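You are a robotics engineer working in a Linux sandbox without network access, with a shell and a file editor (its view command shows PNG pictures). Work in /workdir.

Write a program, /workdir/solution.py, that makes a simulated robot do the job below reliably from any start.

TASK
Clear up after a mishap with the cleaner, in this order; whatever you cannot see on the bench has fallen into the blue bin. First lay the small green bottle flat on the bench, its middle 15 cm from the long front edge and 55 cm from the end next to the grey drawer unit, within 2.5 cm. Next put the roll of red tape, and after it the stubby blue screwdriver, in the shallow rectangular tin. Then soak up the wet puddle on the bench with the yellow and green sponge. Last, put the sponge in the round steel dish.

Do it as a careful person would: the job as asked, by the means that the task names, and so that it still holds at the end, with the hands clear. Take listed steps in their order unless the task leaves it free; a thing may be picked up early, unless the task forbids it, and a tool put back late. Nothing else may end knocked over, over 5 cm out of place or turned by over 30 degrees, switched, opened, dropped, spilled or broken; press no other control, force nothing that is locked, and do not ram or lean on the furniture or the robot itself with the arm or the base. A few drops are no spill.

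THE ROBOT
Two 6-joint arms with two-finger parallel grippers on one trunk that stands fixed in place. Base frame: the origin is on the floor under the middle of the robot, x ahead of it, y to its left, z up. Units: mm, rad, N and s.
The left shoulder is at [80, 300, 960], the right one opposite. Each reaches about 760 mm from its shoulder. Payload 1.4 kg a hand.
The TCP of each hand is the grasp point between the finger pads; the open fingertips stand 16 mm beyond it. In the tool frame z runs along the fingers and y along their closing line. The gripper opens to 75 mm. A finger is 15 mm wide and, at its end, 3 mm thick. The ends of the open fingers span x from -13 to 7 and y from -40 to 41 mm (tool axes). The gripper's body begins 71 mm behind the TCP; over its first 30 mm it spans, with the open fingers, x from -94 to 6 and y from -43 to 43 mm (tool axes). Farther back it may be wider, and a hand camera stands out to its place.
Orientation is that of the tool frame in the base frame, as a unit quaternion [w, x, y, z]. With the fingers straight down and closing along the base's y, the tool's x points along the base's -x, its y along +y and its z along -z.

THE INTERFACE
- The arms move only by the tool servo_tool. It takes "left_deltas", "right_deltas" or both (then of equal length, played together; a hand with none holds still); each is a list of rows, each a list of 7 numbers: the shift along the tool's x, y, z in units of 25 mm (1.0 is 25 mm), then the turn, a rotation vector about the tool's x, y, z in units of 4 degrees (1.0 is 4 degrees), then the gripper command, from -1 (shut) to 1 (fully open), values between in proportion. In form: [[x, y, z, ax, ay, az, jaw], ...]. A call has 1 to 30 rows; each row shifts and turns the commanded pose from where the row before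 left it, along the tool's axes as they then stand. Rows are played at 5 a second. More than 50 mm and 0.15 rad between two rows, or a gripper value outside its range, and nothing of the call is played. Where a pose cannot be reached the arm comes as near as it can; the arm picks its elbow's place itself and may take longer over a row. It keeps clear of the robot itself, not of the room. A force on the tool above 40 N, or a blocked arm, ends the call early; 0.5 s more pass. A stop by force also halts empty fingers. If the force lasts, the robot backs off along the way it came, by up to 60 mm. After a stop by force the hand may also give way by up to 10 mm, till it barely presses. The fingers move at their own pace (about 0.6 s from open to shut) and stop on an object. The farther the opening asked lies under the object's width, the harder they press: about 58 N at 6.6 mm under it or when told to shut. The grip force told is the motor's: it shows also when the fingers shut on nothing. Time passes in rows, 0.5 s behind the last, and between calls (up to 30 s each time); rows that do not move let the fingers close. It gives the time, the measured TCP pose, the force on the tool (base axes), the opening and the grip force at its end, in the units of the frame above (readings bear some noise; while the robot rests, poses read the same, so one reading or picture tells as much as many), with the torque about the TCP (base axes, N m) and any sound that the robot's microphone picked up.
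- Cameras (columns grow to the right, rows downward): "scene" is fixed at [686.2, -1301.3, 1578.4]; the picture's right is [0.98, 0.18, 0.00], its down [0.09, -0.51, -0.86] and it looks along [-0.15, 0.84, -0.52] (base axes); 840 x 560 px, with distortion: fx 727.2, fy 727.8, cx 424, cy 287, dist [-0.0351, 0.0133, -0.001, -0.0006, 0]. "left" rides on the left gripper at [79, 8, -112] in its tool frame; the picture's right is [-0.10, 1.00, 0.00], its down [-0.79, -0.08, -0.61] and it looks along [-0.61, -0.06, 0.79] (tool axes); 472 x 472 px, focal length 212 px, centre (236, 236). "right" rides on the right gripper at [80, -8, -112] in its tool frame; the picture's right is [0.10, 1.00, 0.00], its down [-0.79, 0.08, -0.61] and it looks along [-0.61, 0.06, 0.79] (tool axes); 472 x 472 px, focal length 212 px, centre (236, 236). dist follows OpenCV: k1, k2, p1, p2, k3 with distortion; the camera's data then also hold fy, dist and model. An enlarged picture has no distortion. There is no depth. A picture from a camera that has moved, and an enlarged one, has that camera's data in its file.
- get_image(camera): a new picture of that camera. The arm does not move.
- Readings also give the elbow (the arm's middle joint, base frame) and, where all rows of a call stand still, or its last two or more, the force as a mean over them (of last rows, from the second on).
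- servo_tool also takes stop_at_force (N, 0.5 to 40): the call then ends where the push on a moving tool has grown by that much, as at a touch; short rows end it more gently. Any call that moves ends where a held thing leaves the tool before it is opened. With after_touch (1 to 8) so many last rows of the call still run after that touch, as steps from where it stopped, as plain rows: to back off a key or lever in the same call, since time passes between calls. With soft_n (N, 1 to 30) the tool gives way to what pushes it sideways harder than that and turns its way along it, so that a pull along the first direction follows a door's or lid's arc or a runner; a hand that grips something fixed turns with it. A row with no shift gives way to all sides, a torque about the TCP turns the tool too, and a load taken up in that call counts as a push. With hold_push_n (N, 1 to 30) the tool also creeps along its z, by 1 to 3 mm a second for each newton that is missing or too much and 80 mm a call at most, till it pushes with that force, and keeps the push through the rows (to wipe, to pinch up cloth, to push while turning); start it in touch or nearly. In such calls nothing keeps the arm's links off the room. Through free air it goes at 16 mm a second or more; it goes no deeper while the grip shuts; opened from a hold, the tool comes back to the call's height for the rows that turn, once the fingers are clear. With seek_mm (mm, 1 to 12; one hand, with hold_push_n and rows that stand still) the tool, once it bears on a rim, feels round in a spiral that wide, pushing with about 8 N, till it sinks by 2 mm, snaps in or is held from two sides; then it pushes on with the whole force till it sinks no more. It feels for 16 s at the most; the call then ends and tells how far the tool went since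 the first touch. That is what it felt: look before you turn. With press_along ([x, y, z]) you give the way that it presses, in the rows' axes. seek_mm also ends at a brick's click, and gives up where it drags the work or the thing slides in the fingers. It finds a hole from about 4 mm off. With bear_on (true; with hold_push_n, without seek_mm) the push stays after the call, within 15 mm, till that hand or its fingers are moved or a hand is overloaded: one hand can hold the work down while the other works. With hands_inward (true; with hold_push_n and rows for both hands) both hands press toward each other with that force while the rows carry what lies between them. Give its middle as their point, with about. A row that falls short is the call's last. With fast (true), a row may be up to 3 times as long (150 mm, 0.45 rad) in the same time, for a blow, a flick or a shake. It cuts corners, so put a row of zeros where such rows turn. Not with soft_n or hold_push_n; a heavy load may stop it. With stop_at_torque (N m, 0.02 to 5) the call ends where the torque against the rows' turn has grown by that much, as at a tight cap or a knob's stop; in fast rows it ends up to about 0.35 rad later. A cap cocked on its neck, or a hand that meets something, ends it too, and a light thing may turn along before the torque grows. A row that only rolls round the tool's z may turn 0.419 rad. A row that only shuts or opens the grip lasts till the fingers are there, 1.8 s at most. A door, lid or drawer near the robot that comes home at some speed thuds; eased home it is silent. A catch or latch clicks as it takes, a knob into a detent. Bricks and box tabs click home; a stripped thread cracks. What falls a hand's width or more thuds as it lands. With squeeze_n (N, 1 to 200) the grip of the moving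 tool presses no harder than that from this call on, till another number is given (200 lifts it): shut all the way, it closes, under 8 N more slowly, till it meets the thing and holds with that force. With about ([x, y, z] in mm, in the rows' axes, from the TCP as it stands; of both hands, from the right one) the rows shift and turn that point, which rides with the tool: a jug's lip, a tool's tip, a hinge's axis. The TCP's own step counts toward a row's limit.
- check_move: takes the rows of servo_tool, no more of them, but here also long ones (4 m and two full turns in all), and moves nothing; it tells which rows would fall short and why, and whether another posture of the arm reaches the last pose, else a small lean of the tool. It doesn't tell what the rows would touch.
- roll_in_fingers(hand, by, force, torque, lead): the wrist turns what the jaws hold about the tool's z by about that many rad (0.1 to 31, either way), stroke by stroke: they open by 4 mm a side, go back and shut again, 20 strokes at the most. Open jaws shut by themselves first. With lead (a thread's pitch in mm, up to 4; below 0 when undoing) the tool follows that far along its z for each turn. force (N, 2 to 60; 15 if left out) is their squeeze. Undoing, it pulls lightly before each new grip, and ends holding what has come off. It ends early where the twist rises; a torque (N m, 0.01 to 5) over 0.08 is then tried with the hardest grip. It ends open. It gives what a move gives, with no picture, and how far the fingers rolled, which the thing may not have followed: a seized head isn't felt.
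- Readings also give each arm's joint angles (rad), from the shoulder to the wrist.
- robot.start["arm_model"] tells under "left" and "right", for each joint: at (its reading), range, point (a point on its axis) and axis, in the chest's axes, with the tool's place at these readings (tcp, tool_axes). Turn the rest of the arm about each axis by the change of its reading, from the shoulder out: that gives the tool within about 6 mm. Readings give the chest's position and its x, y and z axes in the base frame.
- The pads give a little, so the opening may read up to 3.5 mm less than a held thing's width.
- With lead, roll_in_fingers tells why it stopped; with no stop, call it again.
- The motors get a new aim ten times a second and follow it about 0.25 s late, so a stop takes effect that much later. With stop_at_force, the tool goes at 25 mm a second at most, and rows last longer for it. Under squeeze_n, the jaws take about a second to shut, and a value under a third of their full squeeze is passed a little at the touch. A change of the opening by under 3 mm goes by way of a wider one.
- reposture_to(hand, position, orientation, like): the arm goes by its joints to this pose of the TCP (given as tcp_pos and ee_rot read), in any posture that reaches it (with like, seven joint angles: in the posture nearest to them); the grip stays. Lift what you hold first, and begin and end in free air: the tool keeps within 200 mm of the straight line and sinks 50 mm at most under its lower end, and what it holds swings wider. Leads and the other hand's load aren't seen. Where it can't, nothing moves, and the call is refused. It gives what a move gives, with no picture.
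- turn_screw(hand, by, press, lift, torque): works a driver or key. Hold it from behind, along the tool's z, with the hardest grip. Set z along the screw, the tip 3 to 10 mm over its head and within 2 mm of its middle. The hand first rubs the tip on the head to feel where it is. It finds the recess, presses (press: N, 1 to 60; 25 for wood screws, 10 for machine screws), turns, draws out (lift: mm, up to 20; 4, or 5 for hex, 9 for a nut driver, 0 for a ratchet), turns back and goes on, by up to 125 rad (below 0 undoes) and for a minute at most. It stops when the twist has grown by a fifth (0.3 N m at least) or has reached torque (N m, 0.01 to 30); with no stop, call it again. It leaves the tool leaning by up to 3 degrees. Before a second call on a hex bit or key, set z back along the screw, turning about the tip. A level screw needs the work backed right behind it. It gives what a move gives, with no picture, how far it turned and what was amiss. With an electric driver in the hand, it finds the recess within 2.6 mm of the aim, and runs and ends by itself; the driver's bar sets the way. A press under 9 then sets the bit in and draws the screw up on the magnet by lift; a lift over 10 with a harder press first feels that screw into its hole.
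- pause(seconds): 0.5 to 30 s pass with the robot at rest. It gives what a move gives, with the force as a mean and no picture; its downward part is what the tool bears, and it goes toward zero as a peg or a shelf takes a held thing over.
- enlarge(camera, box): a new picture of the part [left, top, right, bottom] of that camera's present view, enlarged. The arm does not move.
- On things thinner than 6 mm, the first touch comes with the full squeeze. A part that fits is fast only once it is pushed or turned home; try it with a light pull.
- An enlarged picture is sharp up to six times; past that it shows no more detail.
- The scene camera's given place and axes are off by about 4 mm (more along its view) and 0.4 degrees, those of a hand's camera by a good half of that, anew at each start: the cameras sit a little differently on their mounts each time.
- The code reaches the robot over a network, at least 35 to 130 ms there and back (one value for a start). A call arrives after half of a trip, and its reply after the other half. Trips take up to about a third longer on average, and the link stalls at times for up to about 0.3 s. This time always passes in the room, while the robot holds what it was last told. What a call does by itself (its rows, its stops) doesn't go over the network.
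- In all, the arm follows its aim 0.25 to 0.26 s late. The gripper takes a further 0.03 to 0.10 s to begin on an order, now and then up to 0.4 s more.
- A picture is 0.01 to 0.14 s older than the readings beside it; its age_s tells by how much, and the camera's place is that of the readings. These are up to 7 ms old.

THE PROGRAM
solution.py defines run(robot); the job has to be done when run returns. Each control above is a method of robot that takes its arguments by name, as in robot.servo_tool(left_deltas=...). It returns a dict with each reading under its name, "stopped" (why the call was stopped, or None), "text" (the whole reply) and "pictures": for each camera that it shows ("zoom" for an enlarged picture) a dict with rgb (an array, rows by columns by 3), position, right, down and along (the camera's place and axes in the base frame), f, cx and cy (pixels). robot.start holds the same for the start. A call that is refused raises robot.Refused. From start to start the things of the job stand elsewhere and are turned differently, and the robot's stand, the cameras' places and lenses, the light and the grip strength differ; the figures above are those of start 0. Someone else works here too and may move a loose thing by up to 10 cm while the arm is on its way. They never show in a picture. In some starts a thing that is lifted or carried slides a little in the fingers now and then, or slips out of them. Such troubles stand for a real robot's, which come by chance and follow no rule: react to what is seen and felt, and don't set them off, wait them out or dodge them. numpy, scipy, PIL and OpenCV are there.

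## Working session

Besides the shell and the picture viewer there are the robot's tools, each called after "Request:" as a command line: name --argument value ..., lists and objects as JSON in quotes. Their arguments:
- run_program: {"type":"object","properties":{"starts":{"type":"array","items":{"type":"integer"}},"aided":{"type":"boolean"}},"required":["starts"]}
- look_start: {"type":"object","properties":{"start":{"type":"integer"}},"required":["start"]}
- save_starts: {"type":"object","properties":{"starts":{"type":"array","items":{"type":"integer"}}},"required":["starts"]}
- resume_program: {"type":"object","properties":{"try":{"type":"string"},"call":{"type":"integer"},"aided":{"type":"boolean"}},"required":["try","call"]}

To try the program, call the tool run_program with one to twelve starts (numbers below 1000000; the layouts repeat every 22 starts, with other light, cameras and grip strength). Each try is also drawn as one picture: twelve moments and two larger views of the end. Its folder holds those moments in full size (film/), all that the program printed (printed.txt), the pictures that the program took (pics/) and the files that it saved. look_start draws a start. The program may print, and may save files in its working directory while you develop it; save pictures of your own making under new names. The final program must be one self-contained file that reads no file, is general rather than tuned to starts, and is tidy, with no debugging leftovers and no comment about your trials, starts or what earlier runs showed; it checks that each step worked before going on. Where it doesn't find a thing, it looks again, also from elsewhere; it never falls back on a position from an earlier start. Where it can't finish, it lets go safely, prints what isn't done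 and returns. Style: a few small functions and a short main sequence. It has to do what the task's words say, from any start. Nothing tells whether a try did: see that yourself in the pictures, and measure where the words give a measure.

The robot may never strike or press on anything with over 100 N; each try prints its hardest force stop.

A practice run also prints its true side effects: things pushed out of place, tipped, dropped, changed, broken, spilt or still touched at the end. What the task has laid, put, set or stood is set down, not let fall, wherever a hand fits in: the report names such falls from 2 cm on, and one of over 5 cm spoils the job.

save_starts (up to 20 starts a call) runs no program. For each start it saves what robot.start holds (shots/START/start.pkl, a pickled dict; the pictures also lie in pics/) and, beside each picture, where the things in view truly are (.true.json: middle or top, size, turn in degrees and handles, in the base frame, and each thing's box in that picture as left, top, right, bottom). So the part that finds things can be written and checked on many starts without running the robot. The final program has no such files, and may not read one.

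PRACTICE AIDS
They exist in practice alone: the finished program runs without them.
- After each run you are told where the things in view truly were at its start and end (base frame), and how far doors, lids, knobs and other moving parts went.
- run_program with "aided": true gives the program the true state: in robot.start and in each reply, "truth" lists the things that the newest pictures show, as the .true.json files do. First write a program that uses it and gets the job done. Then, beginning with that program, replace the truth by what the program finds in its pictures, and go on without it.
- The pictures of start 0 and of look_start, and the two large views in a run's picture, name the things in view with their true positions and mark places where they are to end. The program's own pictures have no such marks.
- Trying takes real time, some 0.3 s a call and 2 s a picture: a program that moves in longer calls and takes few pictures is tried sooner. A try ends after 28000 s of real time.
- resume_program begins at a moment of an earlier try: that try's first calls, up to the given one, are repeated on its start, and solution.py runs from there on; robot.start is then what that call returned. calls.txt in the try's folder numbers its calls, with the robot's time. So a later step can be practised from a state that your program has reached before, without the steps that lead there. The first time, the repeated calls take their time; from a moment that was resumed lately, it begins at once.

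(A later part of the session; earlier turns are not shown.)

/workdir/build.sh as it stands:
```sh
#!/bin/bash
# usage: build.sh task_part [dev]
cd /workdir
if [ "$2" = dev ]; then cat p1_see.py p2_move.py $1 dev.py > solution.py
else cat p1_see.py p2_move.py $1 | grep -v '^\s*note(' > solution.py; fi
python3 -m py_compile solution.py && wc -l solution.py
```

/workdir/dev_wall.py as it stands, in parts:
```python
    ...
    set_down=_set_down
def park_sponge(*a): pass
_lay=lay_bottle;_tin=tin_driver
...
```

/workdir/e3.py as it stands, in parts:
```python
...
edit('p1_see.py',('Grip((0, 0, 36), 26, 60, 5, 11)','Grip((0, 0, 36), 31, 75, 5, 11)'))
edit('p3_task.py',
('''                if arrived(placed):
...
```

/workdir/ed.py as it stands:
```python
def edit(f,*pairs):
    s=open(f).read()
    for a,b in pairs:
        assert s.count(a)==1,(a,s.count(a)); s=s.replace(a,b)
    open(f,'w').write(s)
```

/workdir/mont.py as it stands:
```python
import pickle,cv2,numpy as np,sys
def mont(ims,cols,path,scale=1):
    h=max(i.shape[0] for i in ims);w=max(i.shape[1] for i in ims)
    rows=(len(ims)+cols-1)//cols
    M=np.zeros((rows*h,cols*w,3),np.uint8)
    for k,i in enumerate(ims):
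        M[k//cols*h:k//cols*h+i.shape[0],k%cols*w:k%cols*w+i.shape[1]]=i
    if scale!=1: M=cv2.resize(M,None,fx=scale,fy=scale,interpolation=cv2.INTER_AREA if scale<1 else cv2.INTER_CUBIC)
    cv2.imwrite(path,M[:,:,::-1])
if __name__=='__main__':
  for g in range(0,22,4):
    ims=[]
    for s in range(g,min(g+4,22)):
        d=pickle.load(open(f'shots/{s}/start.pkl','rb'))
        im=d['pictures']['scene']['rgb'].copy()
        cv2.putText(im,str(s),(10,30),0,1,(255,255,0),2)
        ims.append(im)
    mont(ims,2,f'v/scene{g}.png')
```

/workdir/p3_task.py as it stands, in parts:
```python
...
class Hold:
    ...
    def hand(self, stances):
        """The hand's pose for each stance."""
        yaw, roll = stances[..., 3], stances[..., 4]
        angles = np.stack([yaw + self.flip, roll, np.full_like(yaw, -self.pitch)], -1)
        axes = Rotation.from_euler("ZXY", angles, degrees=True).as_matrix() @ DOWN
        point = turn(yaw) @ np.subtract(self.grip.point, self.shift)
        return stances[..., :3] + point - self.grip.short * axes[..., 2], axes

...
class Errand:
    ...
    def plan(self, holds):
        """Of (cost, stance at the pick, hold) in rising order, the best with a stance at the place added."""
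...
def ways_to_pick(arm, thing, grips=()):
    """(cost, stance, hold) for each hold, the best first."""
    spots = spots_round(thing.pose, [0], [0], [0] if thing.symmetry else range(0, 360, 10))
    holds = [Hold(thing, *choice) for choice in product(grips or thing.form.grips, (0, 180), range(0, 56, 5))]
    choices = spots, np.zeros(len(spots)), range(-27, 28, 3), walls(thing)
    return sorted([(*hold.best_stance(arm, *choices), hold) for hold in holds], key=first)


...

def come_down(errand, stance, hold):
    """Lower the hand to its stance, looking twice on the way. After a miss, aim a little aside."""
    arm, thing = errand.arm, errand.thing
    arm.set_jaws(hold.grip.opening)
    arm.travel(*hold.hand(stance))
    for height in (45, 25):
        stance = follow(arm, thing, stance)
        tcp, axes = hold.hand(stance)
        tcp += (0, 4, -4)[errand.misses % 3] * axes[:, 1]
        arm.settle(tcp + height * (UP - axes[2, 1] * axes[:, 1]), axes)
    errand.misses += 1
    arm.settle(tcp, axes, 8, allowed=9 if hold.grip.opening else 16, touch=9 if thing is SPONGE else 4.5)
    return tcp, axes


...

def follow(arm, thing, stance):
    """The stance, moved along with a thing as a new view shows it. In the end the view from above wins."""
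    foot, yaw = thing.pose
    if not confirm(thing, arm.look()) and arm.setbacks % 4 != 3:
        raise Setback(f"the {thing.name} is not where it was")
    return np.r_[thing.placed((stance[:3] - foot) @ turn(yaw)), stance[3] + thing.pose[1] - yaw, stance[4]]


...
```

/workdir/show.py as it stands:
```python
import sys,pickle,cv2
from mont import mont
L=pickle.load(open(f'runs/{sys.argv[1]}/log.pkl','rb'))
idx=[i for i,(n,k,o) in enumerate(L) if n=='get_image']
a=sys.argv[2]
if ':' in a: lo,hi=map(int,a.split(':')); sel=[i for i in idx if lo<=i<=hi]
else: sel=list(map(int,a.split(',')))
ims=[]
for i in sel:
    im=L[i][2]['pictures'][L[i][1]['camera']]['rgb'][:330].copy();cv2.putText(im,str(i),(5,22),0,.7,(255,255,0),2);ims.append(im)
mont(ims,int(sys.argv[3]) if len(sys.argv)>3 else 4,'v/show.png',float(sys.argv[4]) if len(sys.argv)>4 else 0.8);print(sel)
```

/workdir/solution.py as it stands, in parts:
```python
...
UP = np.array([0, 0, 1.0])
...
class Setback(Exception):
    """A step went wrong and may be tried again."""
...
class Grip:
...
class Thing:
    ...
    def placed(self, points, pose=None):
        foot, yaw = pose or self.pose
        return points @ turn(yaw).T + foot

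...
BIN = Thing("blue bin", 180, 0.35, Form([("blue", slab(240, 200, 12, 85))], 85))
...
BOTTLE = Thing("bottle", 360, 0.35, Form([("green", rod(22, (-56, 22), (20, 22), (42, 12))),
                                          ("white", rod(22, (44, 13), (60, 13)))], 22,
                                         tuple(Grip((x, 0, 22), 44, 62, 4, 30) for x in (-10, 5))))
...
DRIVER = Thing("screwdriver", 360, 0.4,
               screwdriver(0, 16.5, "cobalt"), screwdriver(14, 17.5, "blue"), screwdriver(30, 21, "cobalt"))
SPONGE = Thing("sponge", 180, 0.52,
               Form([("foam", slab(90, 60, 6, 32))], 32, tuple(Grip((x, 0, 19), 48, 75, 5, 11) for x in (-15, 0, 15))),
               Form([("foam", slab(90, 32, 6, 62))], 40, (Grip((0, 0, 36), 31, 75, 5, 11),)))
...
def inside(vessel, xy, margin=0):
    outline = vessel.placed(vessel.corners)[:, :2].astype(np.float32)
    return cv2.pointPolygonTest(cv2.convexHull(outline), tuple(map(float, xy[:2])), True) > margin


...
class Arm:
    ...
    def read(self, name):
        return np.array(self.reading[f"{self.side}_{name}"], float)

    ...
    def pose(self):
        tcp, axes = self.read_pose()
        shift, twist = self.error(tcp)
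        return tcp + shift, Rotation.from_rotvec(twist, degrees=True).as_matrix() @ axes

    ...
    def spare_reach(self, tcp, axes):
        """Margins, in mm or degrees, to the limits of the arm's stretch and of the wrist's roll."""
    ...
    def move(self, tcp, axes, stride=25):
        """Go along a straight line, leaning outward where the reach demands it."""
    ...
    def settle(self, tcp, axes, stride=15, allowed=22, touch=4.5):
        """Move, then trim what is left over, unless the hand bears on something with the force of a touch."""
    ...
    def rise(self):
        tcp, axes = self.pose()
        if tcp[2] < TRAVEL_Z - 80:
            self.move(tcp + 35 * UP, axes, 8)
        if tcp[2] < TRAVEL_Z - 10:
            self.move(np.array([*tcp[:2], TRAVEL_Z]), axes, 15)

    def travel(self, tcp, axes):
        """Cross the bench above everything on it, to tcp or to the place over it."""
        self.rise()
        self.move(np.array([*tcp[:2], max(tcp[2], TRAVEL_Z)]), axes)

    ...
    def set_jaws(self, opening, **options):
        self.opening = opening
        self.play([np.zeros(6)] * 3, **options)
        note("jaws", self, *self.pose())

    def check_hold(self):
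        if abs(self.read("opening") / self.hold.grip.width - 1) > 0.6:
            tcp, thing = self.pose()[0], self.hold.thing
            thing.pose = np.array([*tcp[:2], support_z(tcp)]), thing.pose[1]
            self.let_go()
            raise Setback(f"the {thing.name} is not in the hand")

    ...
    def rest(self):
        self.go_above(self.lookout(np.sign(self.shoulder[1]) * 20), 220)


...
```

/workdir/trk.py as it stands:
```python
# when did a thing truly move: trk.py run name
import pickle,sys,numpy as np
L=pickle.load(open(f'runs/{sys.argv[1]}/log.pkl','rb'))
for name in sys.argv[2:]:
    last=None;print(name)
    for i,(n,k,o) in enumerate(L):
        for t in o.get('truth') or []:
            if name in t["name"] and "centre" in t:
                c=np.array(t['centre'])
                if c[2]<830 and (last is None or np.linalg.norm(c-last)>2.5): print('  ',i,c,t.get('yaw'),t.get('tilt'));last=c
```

View /workdir/v/show.png

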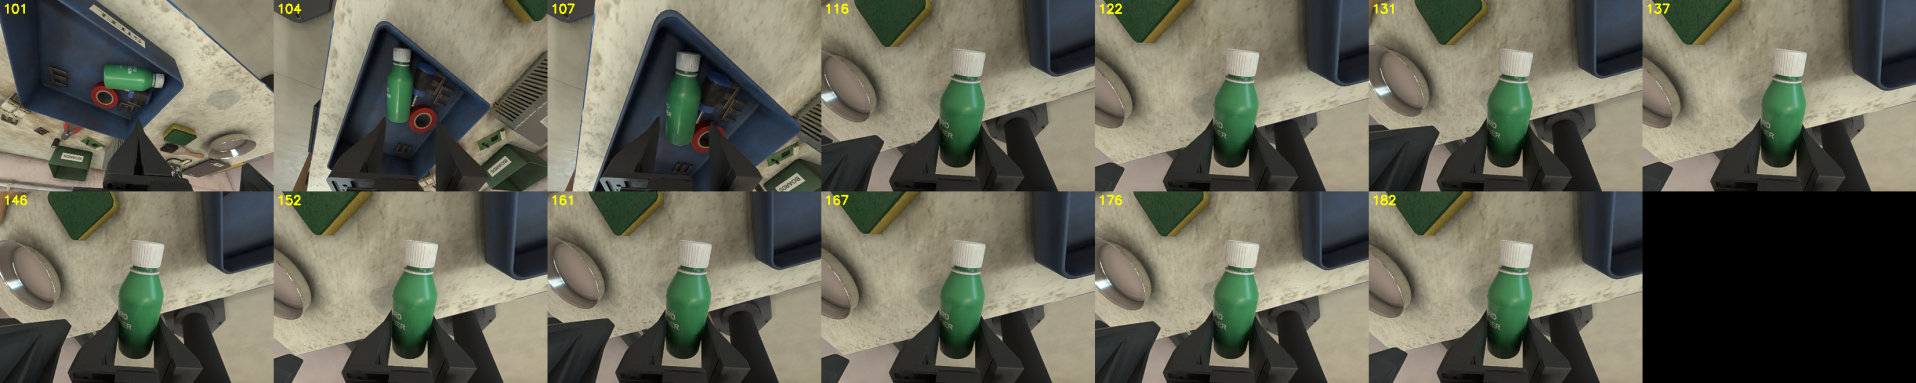

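```bash
cd /workdir && export OMP_NUM_THREADS=1 OPENBLAS_NUM_THREADS=1 && grep "PRINT\|spot screw\|confirm screw\|PLAN screw" runs/028_start2/dev.txt | awk '$1>195' | cut -c1-130; python3 trk.py 028_start2 stubby | tail -22;  python3 show.py 028_start2 205:320 8 0.5; for s in 1 9 16; do python3 trk.py 028_start$s "steel bin"; done; grep PRINT runs/028_start16/dev.txt | cut -c1-80
```

```text
199 PRINT Trying again, because the screwdriver had to be drawn to a better place.
204 spot screwdriver 0.54  [ 482. -144.] 94 err [2. 1.] 10 z778 tilt 100  FOUND form 0 rival 0.18
204 PLAN screwdriver 3.8 (2, 0, 16.5) 0 10 [ 482. -144.  764.   94.    6.] [ 524. -128.  764.    0.    0.] loc [0. 0.] 270
207 confirm screwdriver 0.43  [ 479. -145.] 89 err [-1. -0.] 5 z778 tilt 100  seen 1.00
209 confirm screwdriver 0.26 LOW [ 478. -145.] 89 err [-2. -0.] 5 z778 tilt 100  seen 1.00
218 PRINT DROPPED screwdriver wall 3
220 spot screwdriver 0.38 LOW [ 504. -227.] -3 err [-0.  2.] 4 z776 tilt 135  FOUND form 0 rival 0.31
222 spot screwdriver 0.36 LOW [ 504. -226.] -5 err [-0.  3.] 2 z776 tilt 135  FOUND form 0 rival 0.32
225 confirm screwdriver 0.38 LOW [ 504. -230.] 2 err [-0. -1.] 9 z776 tilt 135  seen 1.00
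227 confirm screwdriver 0.17 LOW [ 505. -228.] -5 err [1. 1.] 2 z776 tilt 135  seen 0.85
232 PRINT Trying again, because the screwdriver had to be drawn to a better place.
237 spot screwdriver 0.40 LOW [ 505. -216.] -9 err [-1.  2.] 5 z778 tilt 100  FOUND form 0 rival 0.28
240 confirm screwdriver 0.34 LOW [ 503. -215.] -9 err [-3.  3.] 5 z778 tilt 100  seen 1.00
243 confirm screwdriver 0.21 LOW [ 508. -216.] -25 err [3. 2.] -11 z778 tilt 100  seen 0.89
243 PRINT Trying again, because the screwdriver is not where it was.
247 spot screwdriver 0.39 LOW [ 505. -216.] -7 err [-0.  2.] 7 z778 tilt 100  FOUND form 0 rival 0.31
250 confirm screwdriver 0.33 LOW [ 504. -217.] -7 err [-1.  1.] 7 z778 tilt 100  seen 1.00
252 confirm screwdriver 0.21 LOW [ 503. -220.] 13 err [-3. -2.] 27 z778 tilt 100  seen 0.88
252 PRINT Trying again, because the screwdriver is not where it was.
256 spot screwdriver 0.25 LOW [ 516. -204.] -143 err [10. 14.] -129 z778 tilt 100  FOUND form 2 rival 0.23
256 PLAN screwdriver 17.7 (2, 0, 21) 180 0 [ 516. -204.  764. -143.  -15.] [ 528. -435.  764.   64.   12.] loc [-33. -13.] 350
259 confirm screwdriver 0.22 LOW [ 517. -210.] -142 err [11.  8.] -128 z778 tilt 100  seen 1.00
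262 confirm screwdriver 0.22 LOW [ 520. -215.] -155 err [14.  3.] -141 z778 tilt 100  seen 0.98
267 PRINT Trying again, because the right arm was stopped: stopped in row 5 (right hand): the held thing left the tool; the comman
273 spot screwdriver 0.38 LOW [ 502. -223.] 12 err [1. 1.] 6 z778 tilt 100  FOUND form 0 rival 0.31
276 confirm screwdriver 0.32 LOW [ 503. -224.] 22 err [2. 0.] 16 z778 tilt 100  seen 1.00
279 confirm screwdriver 0.14 LOW [ 502. -223.] 10 err [0. 1.] 4 z778 tilt 100  seen 0.75
279 PRINT Trying again, because the screwdriver is not where it was.
283 spot screwdriver 0.33 LOW [ 510. -222.] -161 err [8. 2.] -167 z778 tilt 100  FOUND form 0 rival 0.33
286 confirm screwdriver 0.26 LOW [ 510. -219.] -146 err [8. 5.] -152 z778 tilt 100  seen 1.00
286 PRINT Trying again, because the screwdriver is not where it was.
289 spot screwdriver 0.24 LOW [ 501. -224.] -346 err [-1.  0.] 8 z778 tilt 100  FOUND form 0 rival 0.23
292 confirm screwdriver 0.32 LOW [ 501. -224.] -347 err [-1.  0.] 7 z778 tilt 100  seen 1.00
294 confirm screwdriver 0.12 LOW [ 504. -224.] -346 err [2. 0.] 8 z778 tilt 100  seen 0.68
301 PRINT Trying again, because the screwdriver had to be drawn to a better place.
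306 spot screwdriver 0.49  [ 495. -203.] -340 err [0. 0.] 3 z780 tilt 22  FOUND form 0 rival 0.21
306 PLAN screwdriver 18.3 (2, 0, 16.5) 0 0 [ 495. -203.  764. -340.  -12.] [ 528. -435.  764.   94.  -12.] loc [-33. -13.] 20
309 confirm screwdriver 0.47  [ 494. -203.] -340 err [-1.  0.] 3 z780 tilt 22  seen 1.00
312 confirm screwdriver 0.42  [ 494. -203.] -338 err [-1.  0.] 5 z780 tilt 22  seen 1.00
335 spot screwdriver 0.34 LOW [ 537. -439.] 92 err [ 4. -3.] -3 z788 tilt 14  FOUND form 0 rival 0.00
336 PRINT Stopped, because test over. Not done: soak up the puddle, put the sponge in the dish, check the bottle.
   177 [472. -83. 810.] -17.0 0
   181 [ 452. -121.  780.] 83.0 0
   195 [ 450. -121.  782.] 84.0 6
   199 [ 476. -123.  783.] 83.0 75
   201 [ 483. -121.  778.] 84.0 100
   213 [ 480. -122.  806.] 77.0 99
   217 [ 528. -232.  776.] -7.0 135
   230 [ 529. -224.  778.] -14.0 100
   264 [ 529. -227.  778.] -11.0 114
   266 [ 529. -224.  778.] 3.0 110
   267 [ 525. -222.  778.] 6.0 100
   297 [ 521. -208.  782.] 11.0 57
   298 [ 519. -198.  781.] 16.0 31
   315 [ 518. -191.  781.] 16.0 7
   316 [ 518. -191.  808.] 16.0 7
   324 [ 516. -397.  821.] 87.0 8
   325 [ 518. -397.  824.] 87.0 7
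   326 [ 517. -397.  808.] 87.0 7
   327 [ 527. -410.  801.] 87.0 7
   328 [ 531. -412.  790.] 90.0 8
   331 [ 533. -414.  788.] 95.0 14
   332 [ 531. -412.  788.] 95.0 14
[207, 209, 220, 222, 225, 227, 237, 240, 243, 247, 250, 252, 256, 259, 262, 273, 276, 279, 283, 286, 289, 292, 294, 306, 309, 312, 319]
steel bin
   0 [ 520. -180.  802.] -90.0 0
steel bin
   0 [ 470. -180.  802.] -90.0 0
   77 [ 473. -180.  802.] -90.0 0
   217 [ 477. -178.  802.] -90.0 0
   230 [ 469. -178.  802.] -91.0 0
steel bin
   0 [ 520. -230.  802.] -90.0 0
   166 [ 548. -230.  802.] -94.0 0
   240 [ 544. -229.  802.] -93.0 0
 32 PRINT DROPPED bottle wall 3
 52 PRINT DROPPED bottle wall 2
 68 PRINT Trying again, because the bottle had to be drawn to a better place.
 89 PRINT Trying again, because the bottle had to be drawn to a better place.
169 PRINT Trying again, because the screwdriver had to be drawn to a better plac
188 PRINT Trying again, because the screwdriver had to be drawn to a better plac
211 PRINT DROPPED screwdriver wall 0
226 PRINT Trying again, because the screwdriver had to be drawn to a better plac
250 PRINT DROPPED screwdriver wall 2
294 PRINT Stopped, because test over. Not done: soak up the puddle, put the spon
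```

View /workdir/v/show.png

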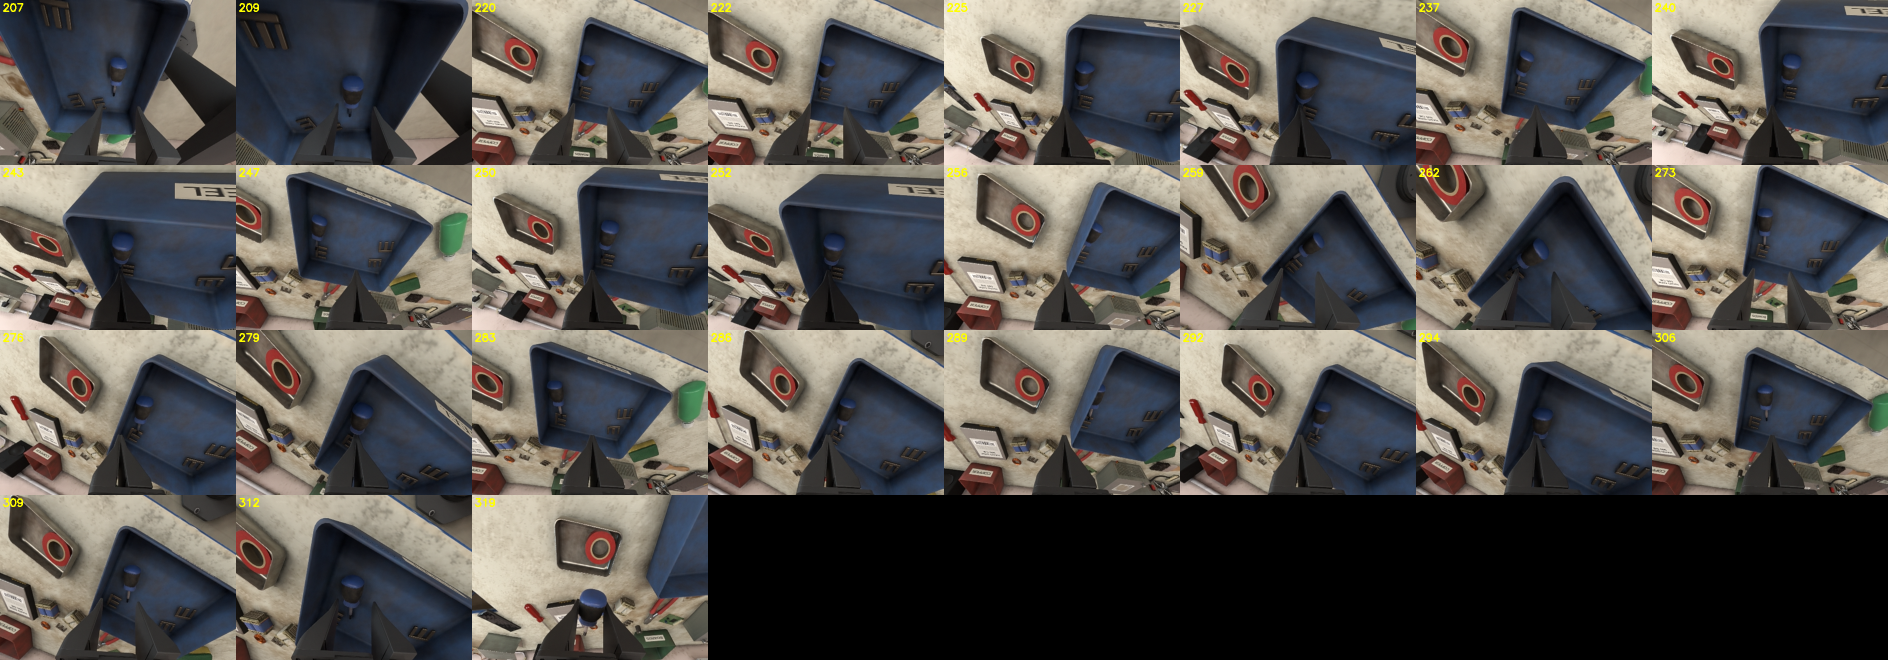

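```bash
cd /workdir && export OMP_NUM_THREADS=1 OPENBLAS_NUM_THREADS=1 && awk '$1>=152 && $1<=192' runs/028_start16/dev.txt | grep -v " look \|spot tape\|spot bottle" | cut -c1-140; python3 trk.py 028_start16 stubby | head -12; python3 show.py 028_start16 152:200 5 0.7; for s in 0 1 2 4 9 16; do echo "== $s"; grep -B9 "drawn to" runs/028_start$s/dev.txt | grep "move r" | tail -40 | cut -c1-100 | awk '{print}' | grep -v "  9[0-9][0-9]\.\]\|  8[3-9][0-9]\.\]"; done
```

```text
152 move r [ 527. -536.  905.] [-32. -11. -18.] d [-1. -1.  5.] F [ 5. -2.  1.] o 32.1 sp 11
153 move r [ 504. -505.  938.] [-25.  -6. -14.] d [-1.  0. -2.] F [10. -4.  2.] o 32.1 sp 5
154 spot tin 0.37  [ 564. -541.] 158 err [ 4. -3.] -0 z776 tilt 0  FOUND form 0 rival 0.29
155 move r [ 446. -175.  942.] [19.  3. -7.] d [-1. -4.  2.] F [-6. -2. -2.] o 32.1 sp 13
156 spot screwdriver 0.32 LOW [ 448. -172.] 283 err [ 3. -0.] 0 z780 tilt 22  FOUND form 0 rival 0.22
156 spot blue bin 0.65  [ 526. -233.] 90 err [ 5. -2.] 0 z802 tilt 0  FOUND form 0 rival 0.25
157 jaws r [ 446. -173.  943.] [19.  3. -7.] d [0. 0. 0.] F [-0. -1.  1.] o 0.0 sp 12
158 move r [ 445. -187.  901.] [101.  33.  11.] d [ 0. -2.  1.] F [ 0.  0. -1.] o 0.0 sp 2
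159 confirm screwdriver 0.46  [ 442. -165.] 286 err [-3.  7.] 4 z780 tilt 22  seen 0.89
160 move r [ 449. -179.  844.] [104.  31.  17.] d [-0. -0. -1.] F [-10.  -1.   1.] o 0.0 sp 2
161 confirm screwdriver 0.41  [ 437. -156.] 288 err [-8. 16.] 6 z780 tilt 22  seen 1.00
162 move r [ 444. -174.  827.] [105.  30.  20.] d [1. 1. 1.] F [-6. -1. -0.] o 0.0 sp -1
163 move r [ 436. -177.  809.] [104.  30.  22.] d [-3. -0.  7.] F [-3.  0.  4.] o 0.0 sp 5
164 trim r [ 435. -176.  807.] [104.  30.  22.] d [-4.  1.  5.] F [-6. -1.  4.] o 0.0 sp 3
165 trim r [ 435. -178.  807.] [104.  30.  23.] d [-4. -1.  5.] F [-6. -2.  6.] o 0.0 sp 3
166 move r [ 473. -165.  801.] [106.  31.  18.] d [ 1.  1. -6.] F [-8. -0.  3.] o 0.0 sp 6
167 trim r [ 474. -167.  802.] [105.  31.  18.] d [ 2. -1. -4.] F [ 5.  1. -0.] o 0.0 sp 6
168 trim r [ 475. -164.  804.] [106.  31.  17.] d [ 3.  2. -3.] F [ 8.  0. -2.] o 0.0 sp 11
169 trim r [ 473. -167.  805.] [105.  31.  18.] d [ 0. -1. -2.] F [-7. -0. -1.] o 0.0 sp 8
169 PRINT Trying again, because the screwdriver had to be drawn to a better place.
171 move r [ 475. -168.  839.] [107.  32.  15.] d [ 2. -0. -1.] F [ 7.  1. -1.] o 0.0 sp 1
172 move r [ 478. -168.  900.] [108.  33.   9.] d [ 4. -1.  0.] F [7. 2. 1.] o 0.0 sp -0
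173 move r [ 464. -157.  941.] [20.  3. -7.] d [-3. -1.  1.] F [ 4.  0. -1.] o 0.0 sp 3
174 spot screwdriver 0.36 LOW [ 491. -166.] 258 err [ 2. -0.] 10 z780 tilt 22  FOUND form 0 rival 0.32
174 spot blue bin 0.55  [ 553. -231.] 85 err [ 5. -1.] -1 z802 tilt 0  FOUND form 0 rival 0.29
175 jaws r [ 464. -156.  940.] [20.  3. -7.] d [0. 0. 0.] F [ 2.  1. -1.] o 0.0 sp 3
176 move r [ 485. -173.  897.] [77. 23.  5.] d [ 1. -1. -3.] F [2. 1. 1.] o 0.0 sp 2
177 confirm screwdriver 0.52  [ 493. -165.] 254 err [4. 1.] 4 z780 tilt 22  seen 1.00
178 move r [ 492. -172.  850.] [71. 24.  8.] d [-1.  1.  3.] F [-1.  0.  1.] o 0.0 sp 8
179 trim r [ 495. -173.  847.] [71. 24.  7.] d [2. 0. 1.] F [1. 0. 1.] o 0.0 sp 9
180 trim r [ 489. -173.  844.] [71. 23.  9.] d [-4. -0. -2.] F [-4. -1.  0.] o 0.0 sp 6
181 trim r [ 495. -173.  848.] [71. 24.  8.] d [ 2. -0.  1.] F [ 0. -0. -0.] o 0.0 sp 7
182 trim r [ 493. -173.  848.] [71. 23.  8.] d [0. 1. 1.] F [ 1. -0.  2.] o 0.0 sp 5
183 confirm screwdriver 0.52  [ 494. -162.] 255 err [5. 3.] 6 z780 tilt 22  seen 1.00
184 move r [ 490. -170.  829.] [72. 23.  9.] d [1. 0. 0.] F [-2. -0.  2.] o 0.0 sp 16
185 move r [ 480. -169.  807.] [72. 24.  9.] d [-3. -0.  2.] F [ 1. -1.  2.] o 0.0 sp 33
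186 trim r [ 483. -169.  807.] [72. 23.  9.] d [-1. -0.  2.] F [-8. -2.  2.] o 0.0 sp 32
187 move r [ 518. -181.  813.] [72. 23.  8.] d [-1. -2.  6.] F [-8. -1.  3.] o 0.0 sp 3
188 trim r [ 519. -180.  813.] [72. 23.  8.] d [-0. -1.  6.] F [-13.  -3.   6.] o 0.0 sp 4
188 PRINT Trying again, because the screwdriver had to be drawn to a better place.
190 move r [ 521. -179.  827.] [73. 24.  6.] d [  0.   1. -21.] F [ 7.  0. -1.] o 0.0 sp 7
191 move r [ 523. -178.  903.] [74. 26. -1.] d [2. 1. 3.] F [8. 1. 1.] o 0.0 sp 4
192 move r [499. -96. 943.] [ 16.   5. -13.] d [ 1. -2.  3.] F [-8. -4. -4.] o 0.0 sp 1
stubby
   0 [ 460. -190.  780.] -90.0 0
   86 [ 454. -193.  780.] -78.0 22
   104 [ 450. -195.  780.] -77.0 22
   166 [ 483. -189.  782.] -102.0 22
   169 [ 480. -188.  780.] -111.0 22
   187 [ 501. -195.  782.] -107.0 43
   202 [ 503. -196.  811.] -107.0 42
   210 [ 474. -230.  782.] -87.0 20
   223 [ 498. -228.  779.] -80.0 90
   238 [ 495. -229.  778.] -75.0 78
   240 [ 492. -229.  778.] -74.0 78
[154, 156, 159, 161, 174, 177, 183, 193, 196, 198]
== 0
 45 move r [ 482. -176.  813.] [93. 14. 11.] d [-4. -1.  1.] F [-0.  0.  3.] o 0.0 sp 6
 47 move r [ 523. -175.  810.] [94. 15.  6.] d [-3. -3. -1.] F [-8. -2.  1.] o 0.0 sp 3
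 92 move r [ 522. -137.  814.] [103.  19.   8.] d [-8. -4.  5.] F [-14.  -3.   0.] o 0.2 sp -3
== 1
 42 move r [ 430. -192.  813.] [100.  16.  23.] d [-5. -1.  2.] F [1. 0. 1.] o 0.0 sp 16
 47 move r [ 472. -183.  814.] [100.  16.  20.] d [-1. -0.  6.] F [-2.  0.  1.] o 0.0 sp 1
 83 move r [ 439. -187.  816.] [97. 18. 16.] d [-5. -0.  5.] F [ 0. -0.  2.] o 0.2 sp 42
 88 move r [ 480. -181.  815.] [97. 18. 15.] d [-3. -1.  4.] F [-7. -2.  0.] o 0.2 sp 24
222 move r [500. -92. 845.] [ 13.  22. -25.] d [2. 2. 0.] F [1. 1. 2.] o 0.0 sp 124
225 move r [501. -88. 827.] [ 23.  26. -21.] d [-1.  0.  1.] F [-3. -0.  1.] o 0.0 sp 120
226 move r [507. -77. 815.] [ 24.  28. -22.] d [ 7.  6. 12.] F [-1. -1.  5.] o 0.0 sp 122
227 move r [ 528. -110.  818.] [ 24.  29. -23.] d [3. 1. 2.] F [-5. -2.  4.] o 0.0 sp 112
== 2
 45 move r [ 510. -232.  819.] [  4. -22. -11.] d [ 1. -6.  8.] F [1. 1. 2.] o 0.1 sp 49
 49 move r [ 509. -189.  816.] [  4. -20. -11.] d [ 2. -2.  4.] F [-6. -4.  0.] o 0.1 sp 38
 82 move r [ 433. -152.  812.] [92. 18. 20.] d [-3. -1.  0.] F [2. 0. 1.] o 0.0 sp 21
 84 move r [ 477. -147.  812.] [93. 19. 17.] d [2. 1. 0.] F [-12.  -3.   1.] o 0.0 sp 6
193 move r [ 446. -148.  827.] [68. 16. 14.] d [-1.  2.  0.] F [ 7.  3. -0.] o 0.1 sp 26
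195 move r [ 439. -148.  809.] [67. 16. 14.] d [-1. -1.  5.] F [7. 1. 1.] o 0.1 sp 39
199 move r [ 479. -156.  814.] [68. 17. 12.] d [7. 6. 8.] F [-8. -1.  6.] o 0.1 sp 18
228 move r [ 504. -224.  828.] [ -3. -19. -14.] d [ 1. -0.  2.] F [-10.  -3.   0.] o 0.0 sp 67
229 move r [ 504. -228.  815.] [ -2. -19. -14.] d [ 2.  4. 11.] F [6. 5. 8.] o 0.0 sp 70
230 move r [ 506. -197.  806.] [ -3. -19. -14.] d [-1. -7. -9.] F [-8. -4.  0.] o 0.0 sp 57
295 move r [ 501. -218.  826.] [ 14. -19. -10.] d [ 1.  1. -0.] F [0. 1. 3.] o 0.3 sp 48
296 move r [ 500. -225.  814.] [ 15. -19. -10.] d [-2.  2. 10.] F [4. 4. 6.] o 0.2 sp 54
297 move r [ 492. -195.  809.] [ 14. -21. -10.] d [ 2. -7. -4.] F [-5. -3.  4.] o 0.3 sp 48
== 4
 43 move r [ 377. -116.  822.] [96. 18. 18.] d [-4. -1. 10.] F [4. 2. 6.] o 0.0 sp 23
 44 move r [ 405. -113.  822.] [95. 17. 20.] d [-10.  -2.  -0.] F [-1.  0.  3.] o 0.0 sp -2
 60 move r [ 422. -105.  814.] [95. 14.  8.] d [-3. -0.  1.] F [ 0. -0.  3.] o 0.0 sp 44
 63 move r [ 462. -103.  814.] [95. 14.  8.] d [-2. -3.  3.] F [-12.  -5.   0.] o 0.0 sp 20
== 9
 43 move r [ 433. -276.  817.] [-10. -21. -11.] d [ 2. -3.  5.] F [-2.  0.  3.] o 0.0 sp 116
 45 move r [ 439. -236.  810.] [-10. -20. -11.] d [ 0. -1. -0.] F [-4. -3.  0.] o 0.0 sp 105
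 82 move r [ 557. -189.  808.] [ 84.  11. -28.] d [-1. -2. -3.] F [-4. -1.  2.] o 0.0 sp 122
 85 move r [ 526. -183.  814.] [ 84.  11. -29.] d [ 4. -0.  3.] F [ 5.  1. -0.] o 0.0 sp 151
191 move r [ 408. -167.  827.] [92. 14. 19.] d [1. 0. 1.] F [ 1. -0.  1.] o 0.0 sp 23
192 move r [ 393. -168.  810.] [91. 14. 20.] d [-7. -1.  6.] F [-3. -1.  3.] o 0.0 sp 33
194 move r [ 443. -164.  805.] [93. 14. 18.] d [11.  1. -5.] F [-6. -2.  2.] o 0.0 sp 18
210 move r [ 398. -177.  827.] [112.  11.  25.] d [-2. -1.  1.] F [5. 1. 1.] o 0.0 sp 1
214 move r [ 390. -180.  810.] [112.  10.  28.] d [-2. -0.  6.] F [-4. -0.  4.] o 0.0 sp 4
217 move r [ 407. -172.  812.] [111.  10.  28.] d [-18.  -8.   3.] F [-7. -2.  5.] o 0.0 sp -8
== 16
 63 move r [ 531. -133.  826.] [-10.  23. -14.] d [ 4.  2. 15.] F [-4. -2.  5.] o 0.0 sp 57
 64 move r [ 529. -166.  825.] [ -9.  24. -15.] d [ 2.  3. -2.] F [-2.  0.  2.] o 0.0 sp 65
 82 move r [ 533. -134.  823.] [-18.  16. -11.] d [ 2.  6. 10.] F [ 0. -0.  4.] o 0.0 sp 39
 86 move r [ 520. -178.  807.] [-18.  15. -10.] d [-0. -1. -7.] F [ 8.  1. -2.] o 0.0 sp 54
162 move r [ 444. -174.  827.] [105.  30.  20.] d [1. 1. 1.] F [-6. -1. -0.] o 0.0 sp -1
163 move r [ 436. -177.  809.] [104.  30.  22.] d [-3. -0.  7.] F [-3.  0.  4.] o 0.0 sp 5
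166 move r [ 473. -165.  801.] [106.  31.  18.] d [ 1.  1. -6.] F [-8. -0.  3.] o 0.0 sp 6
184 move r [ 490. -170.  829.] [72. 23.  9.] d [1. 0. 0.] F [-2. -0.  2.] o 0.0 sp 16
185 move r [ 480. -169.  807.] [72. 24.  9.] d [-3. -0.  2.] F [ 1. -1.  2.] o 0.0 sp 33
187 move r [ 518. -181.  813.] [72. 23.  8.] d [-1. -2.  6.] F [-8. -1.  3.] o 0.0 sp 3
221 move r [ 476. -210.  827.] [93. 19. 14.] d [-1. -1.  0.] F [1. 1. 1.] o 0.0 sp 1
222 move r [ 474. -210.  814.] [92. 19. 15.] d [ 3. -0. 10.] F [-2. -2.  6.] o 0.0 sp 4
223 move r [ 514. -208.  808.] [93. 20. 11.] d [ 2. -1. -6.] F [-7. -0.  2.] o 0.0 sp 3
```

View /workdir/v/show.png

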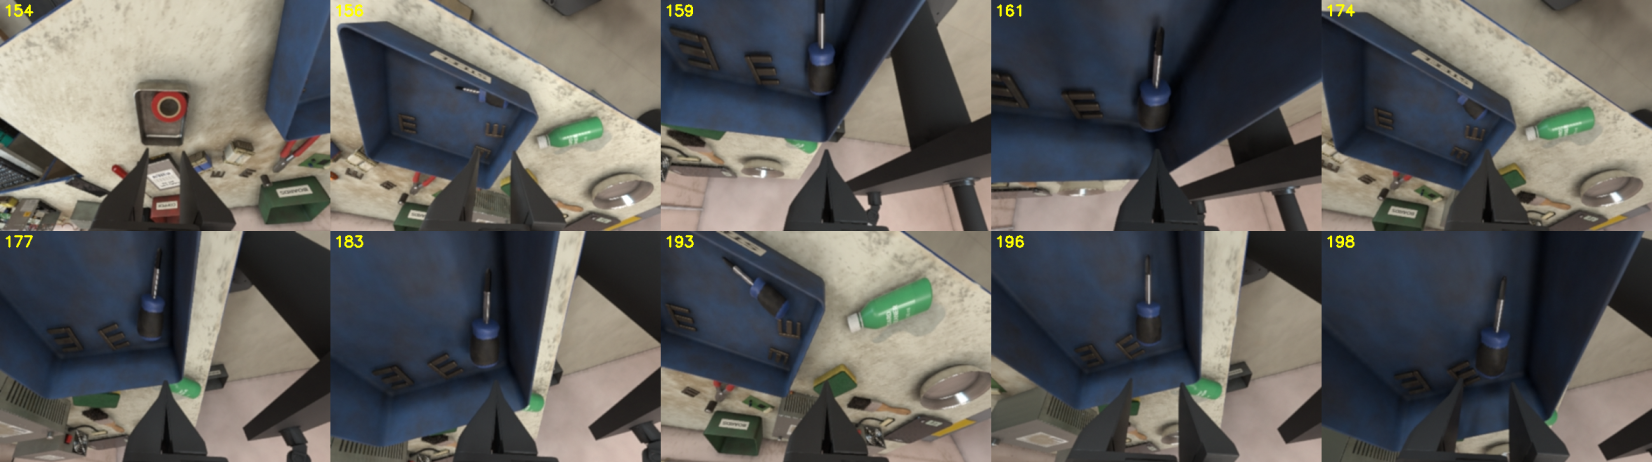

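```bash
cd /workdir && export OMP_NUM_THREADS=1 OPENBLAS_NUM_THREADS=1 && python3 - <<'EOF'
s=open('p3_task.py').read()
a=s.index('def come_down(');b=s.index('def follow(arm')
s=s[:a]+'''def come_down(errand, stance, hold, heights, allowed):
    """Lower the hand to its stance, with a look before each of these heights. After a miss, aim a little aside."""
    arm, thing = errand.arm, errand.thing
    arm.set_jaws(hold.grip.opening)
    arm.travel(*hold.hand(stance))
    for height in heights:
        stance = follow(arm, thing, stance)
        tcp, axes = hold.hand(stance)
        tcp += (0, 4, -4)[errand.misses % 3] * axes[:, 1]
        arm.settle(tcp + height * (UP - axes[2, 1] * axes[:, 1]), axes)
    errand.misses += 1
    arm.settle(tcp, axes, 8, allowed, touch=9 if thing is SPONGE else 4.5)
    return tcp, axes


def rake(errand, way, distance):
    """Draw the thing along the jaws' closing line, in the sense nearer to way; the pick then starts anew."""
    thing, (tcp, axes) = errand.thing, errand.arm.pose()
    across = axes[:, 1] * [1, 1, 0]
    shift = distance * across * np.sign(way @ across)
    errand.arm.move(tcp + shift, axes, 6)
    thing.pose, errand.misses = (thing.pose[0] + 0.6 * shift, thing.pose[1]), 0
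    raise Setback(f"the {thing.name} had to be drawn to a better place")


def roll_from_wall(errand):
    """If a round thing lies too near the bin's wall for a finger, roll it out with the tips of the shut hand."""
    thing, grip = errand.thing, errand.thing.form.grips[0]
    for side in np.array([[0, 1, 0], [0, -1, 0]]):
        beside = thing.placed(grip.point + side * (grip.opening / 2 + 10 + 3 * errand.misses))
        if inside(BIN, beside) != inside(BIN, thing.pose[0]):
            on_top = Grip(grip.point + grip.width * (0.13 * side + 0.32 * UP), 0, 0, 16, 0)
            _, stance, hold = ways_to_pick(errand.arm, thing, [on_top])[0]
            come_down(errand, stance, hold, [22], 18)
            rake(errand, thing.pose[0] - beside, 40)


def pick_up(errand):
    """Grip the thing, lift it and feel that it is in the hand. After each miss, a higher grip will do."""
    arm, thing = errand.arm, errand.thing
    if thing in (BOTTLE, DRIVER):
        roll_from_wall(errand)
    stance, hold, _ = errand.plan(ways_to_pick(arm, thing))
    tcp, axes = come_down(errand, stance, hold, [45, 25], 9 + 2 * errand.misses)
    if thing is SPONGE and abs(stance[4]) > 10 > arm.spare_reach(tcp, axes)[0]:
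        rake(errand, arm.shoulder - tcp, 58)  # at the limit of reach, rolled jaws would tip it over
    arm.set_jaws(0, squeeze_n=hold.grip.squeeze)
    arm.hold, arm.load = hold, [(thing.placed(thing.corners) - tcp) @ axes]
    arm.check_hold()
    errand.misses = arm.setbacks = 0
    arm.rise()
    arm.check_hold()


'''+s[b:]
open('p3_task.py','w').write(s)
from ed import edit
edit('dev_wall.py',("def park_sponge(*a): pass","def park_sponge(arm,p): arm.rest()"))
EOF
./build.sh p3_task.py dev && cat dev_wall.py >> solution.py && python3 -m py_compile solution.py
```

```text
1188 solution.py
```

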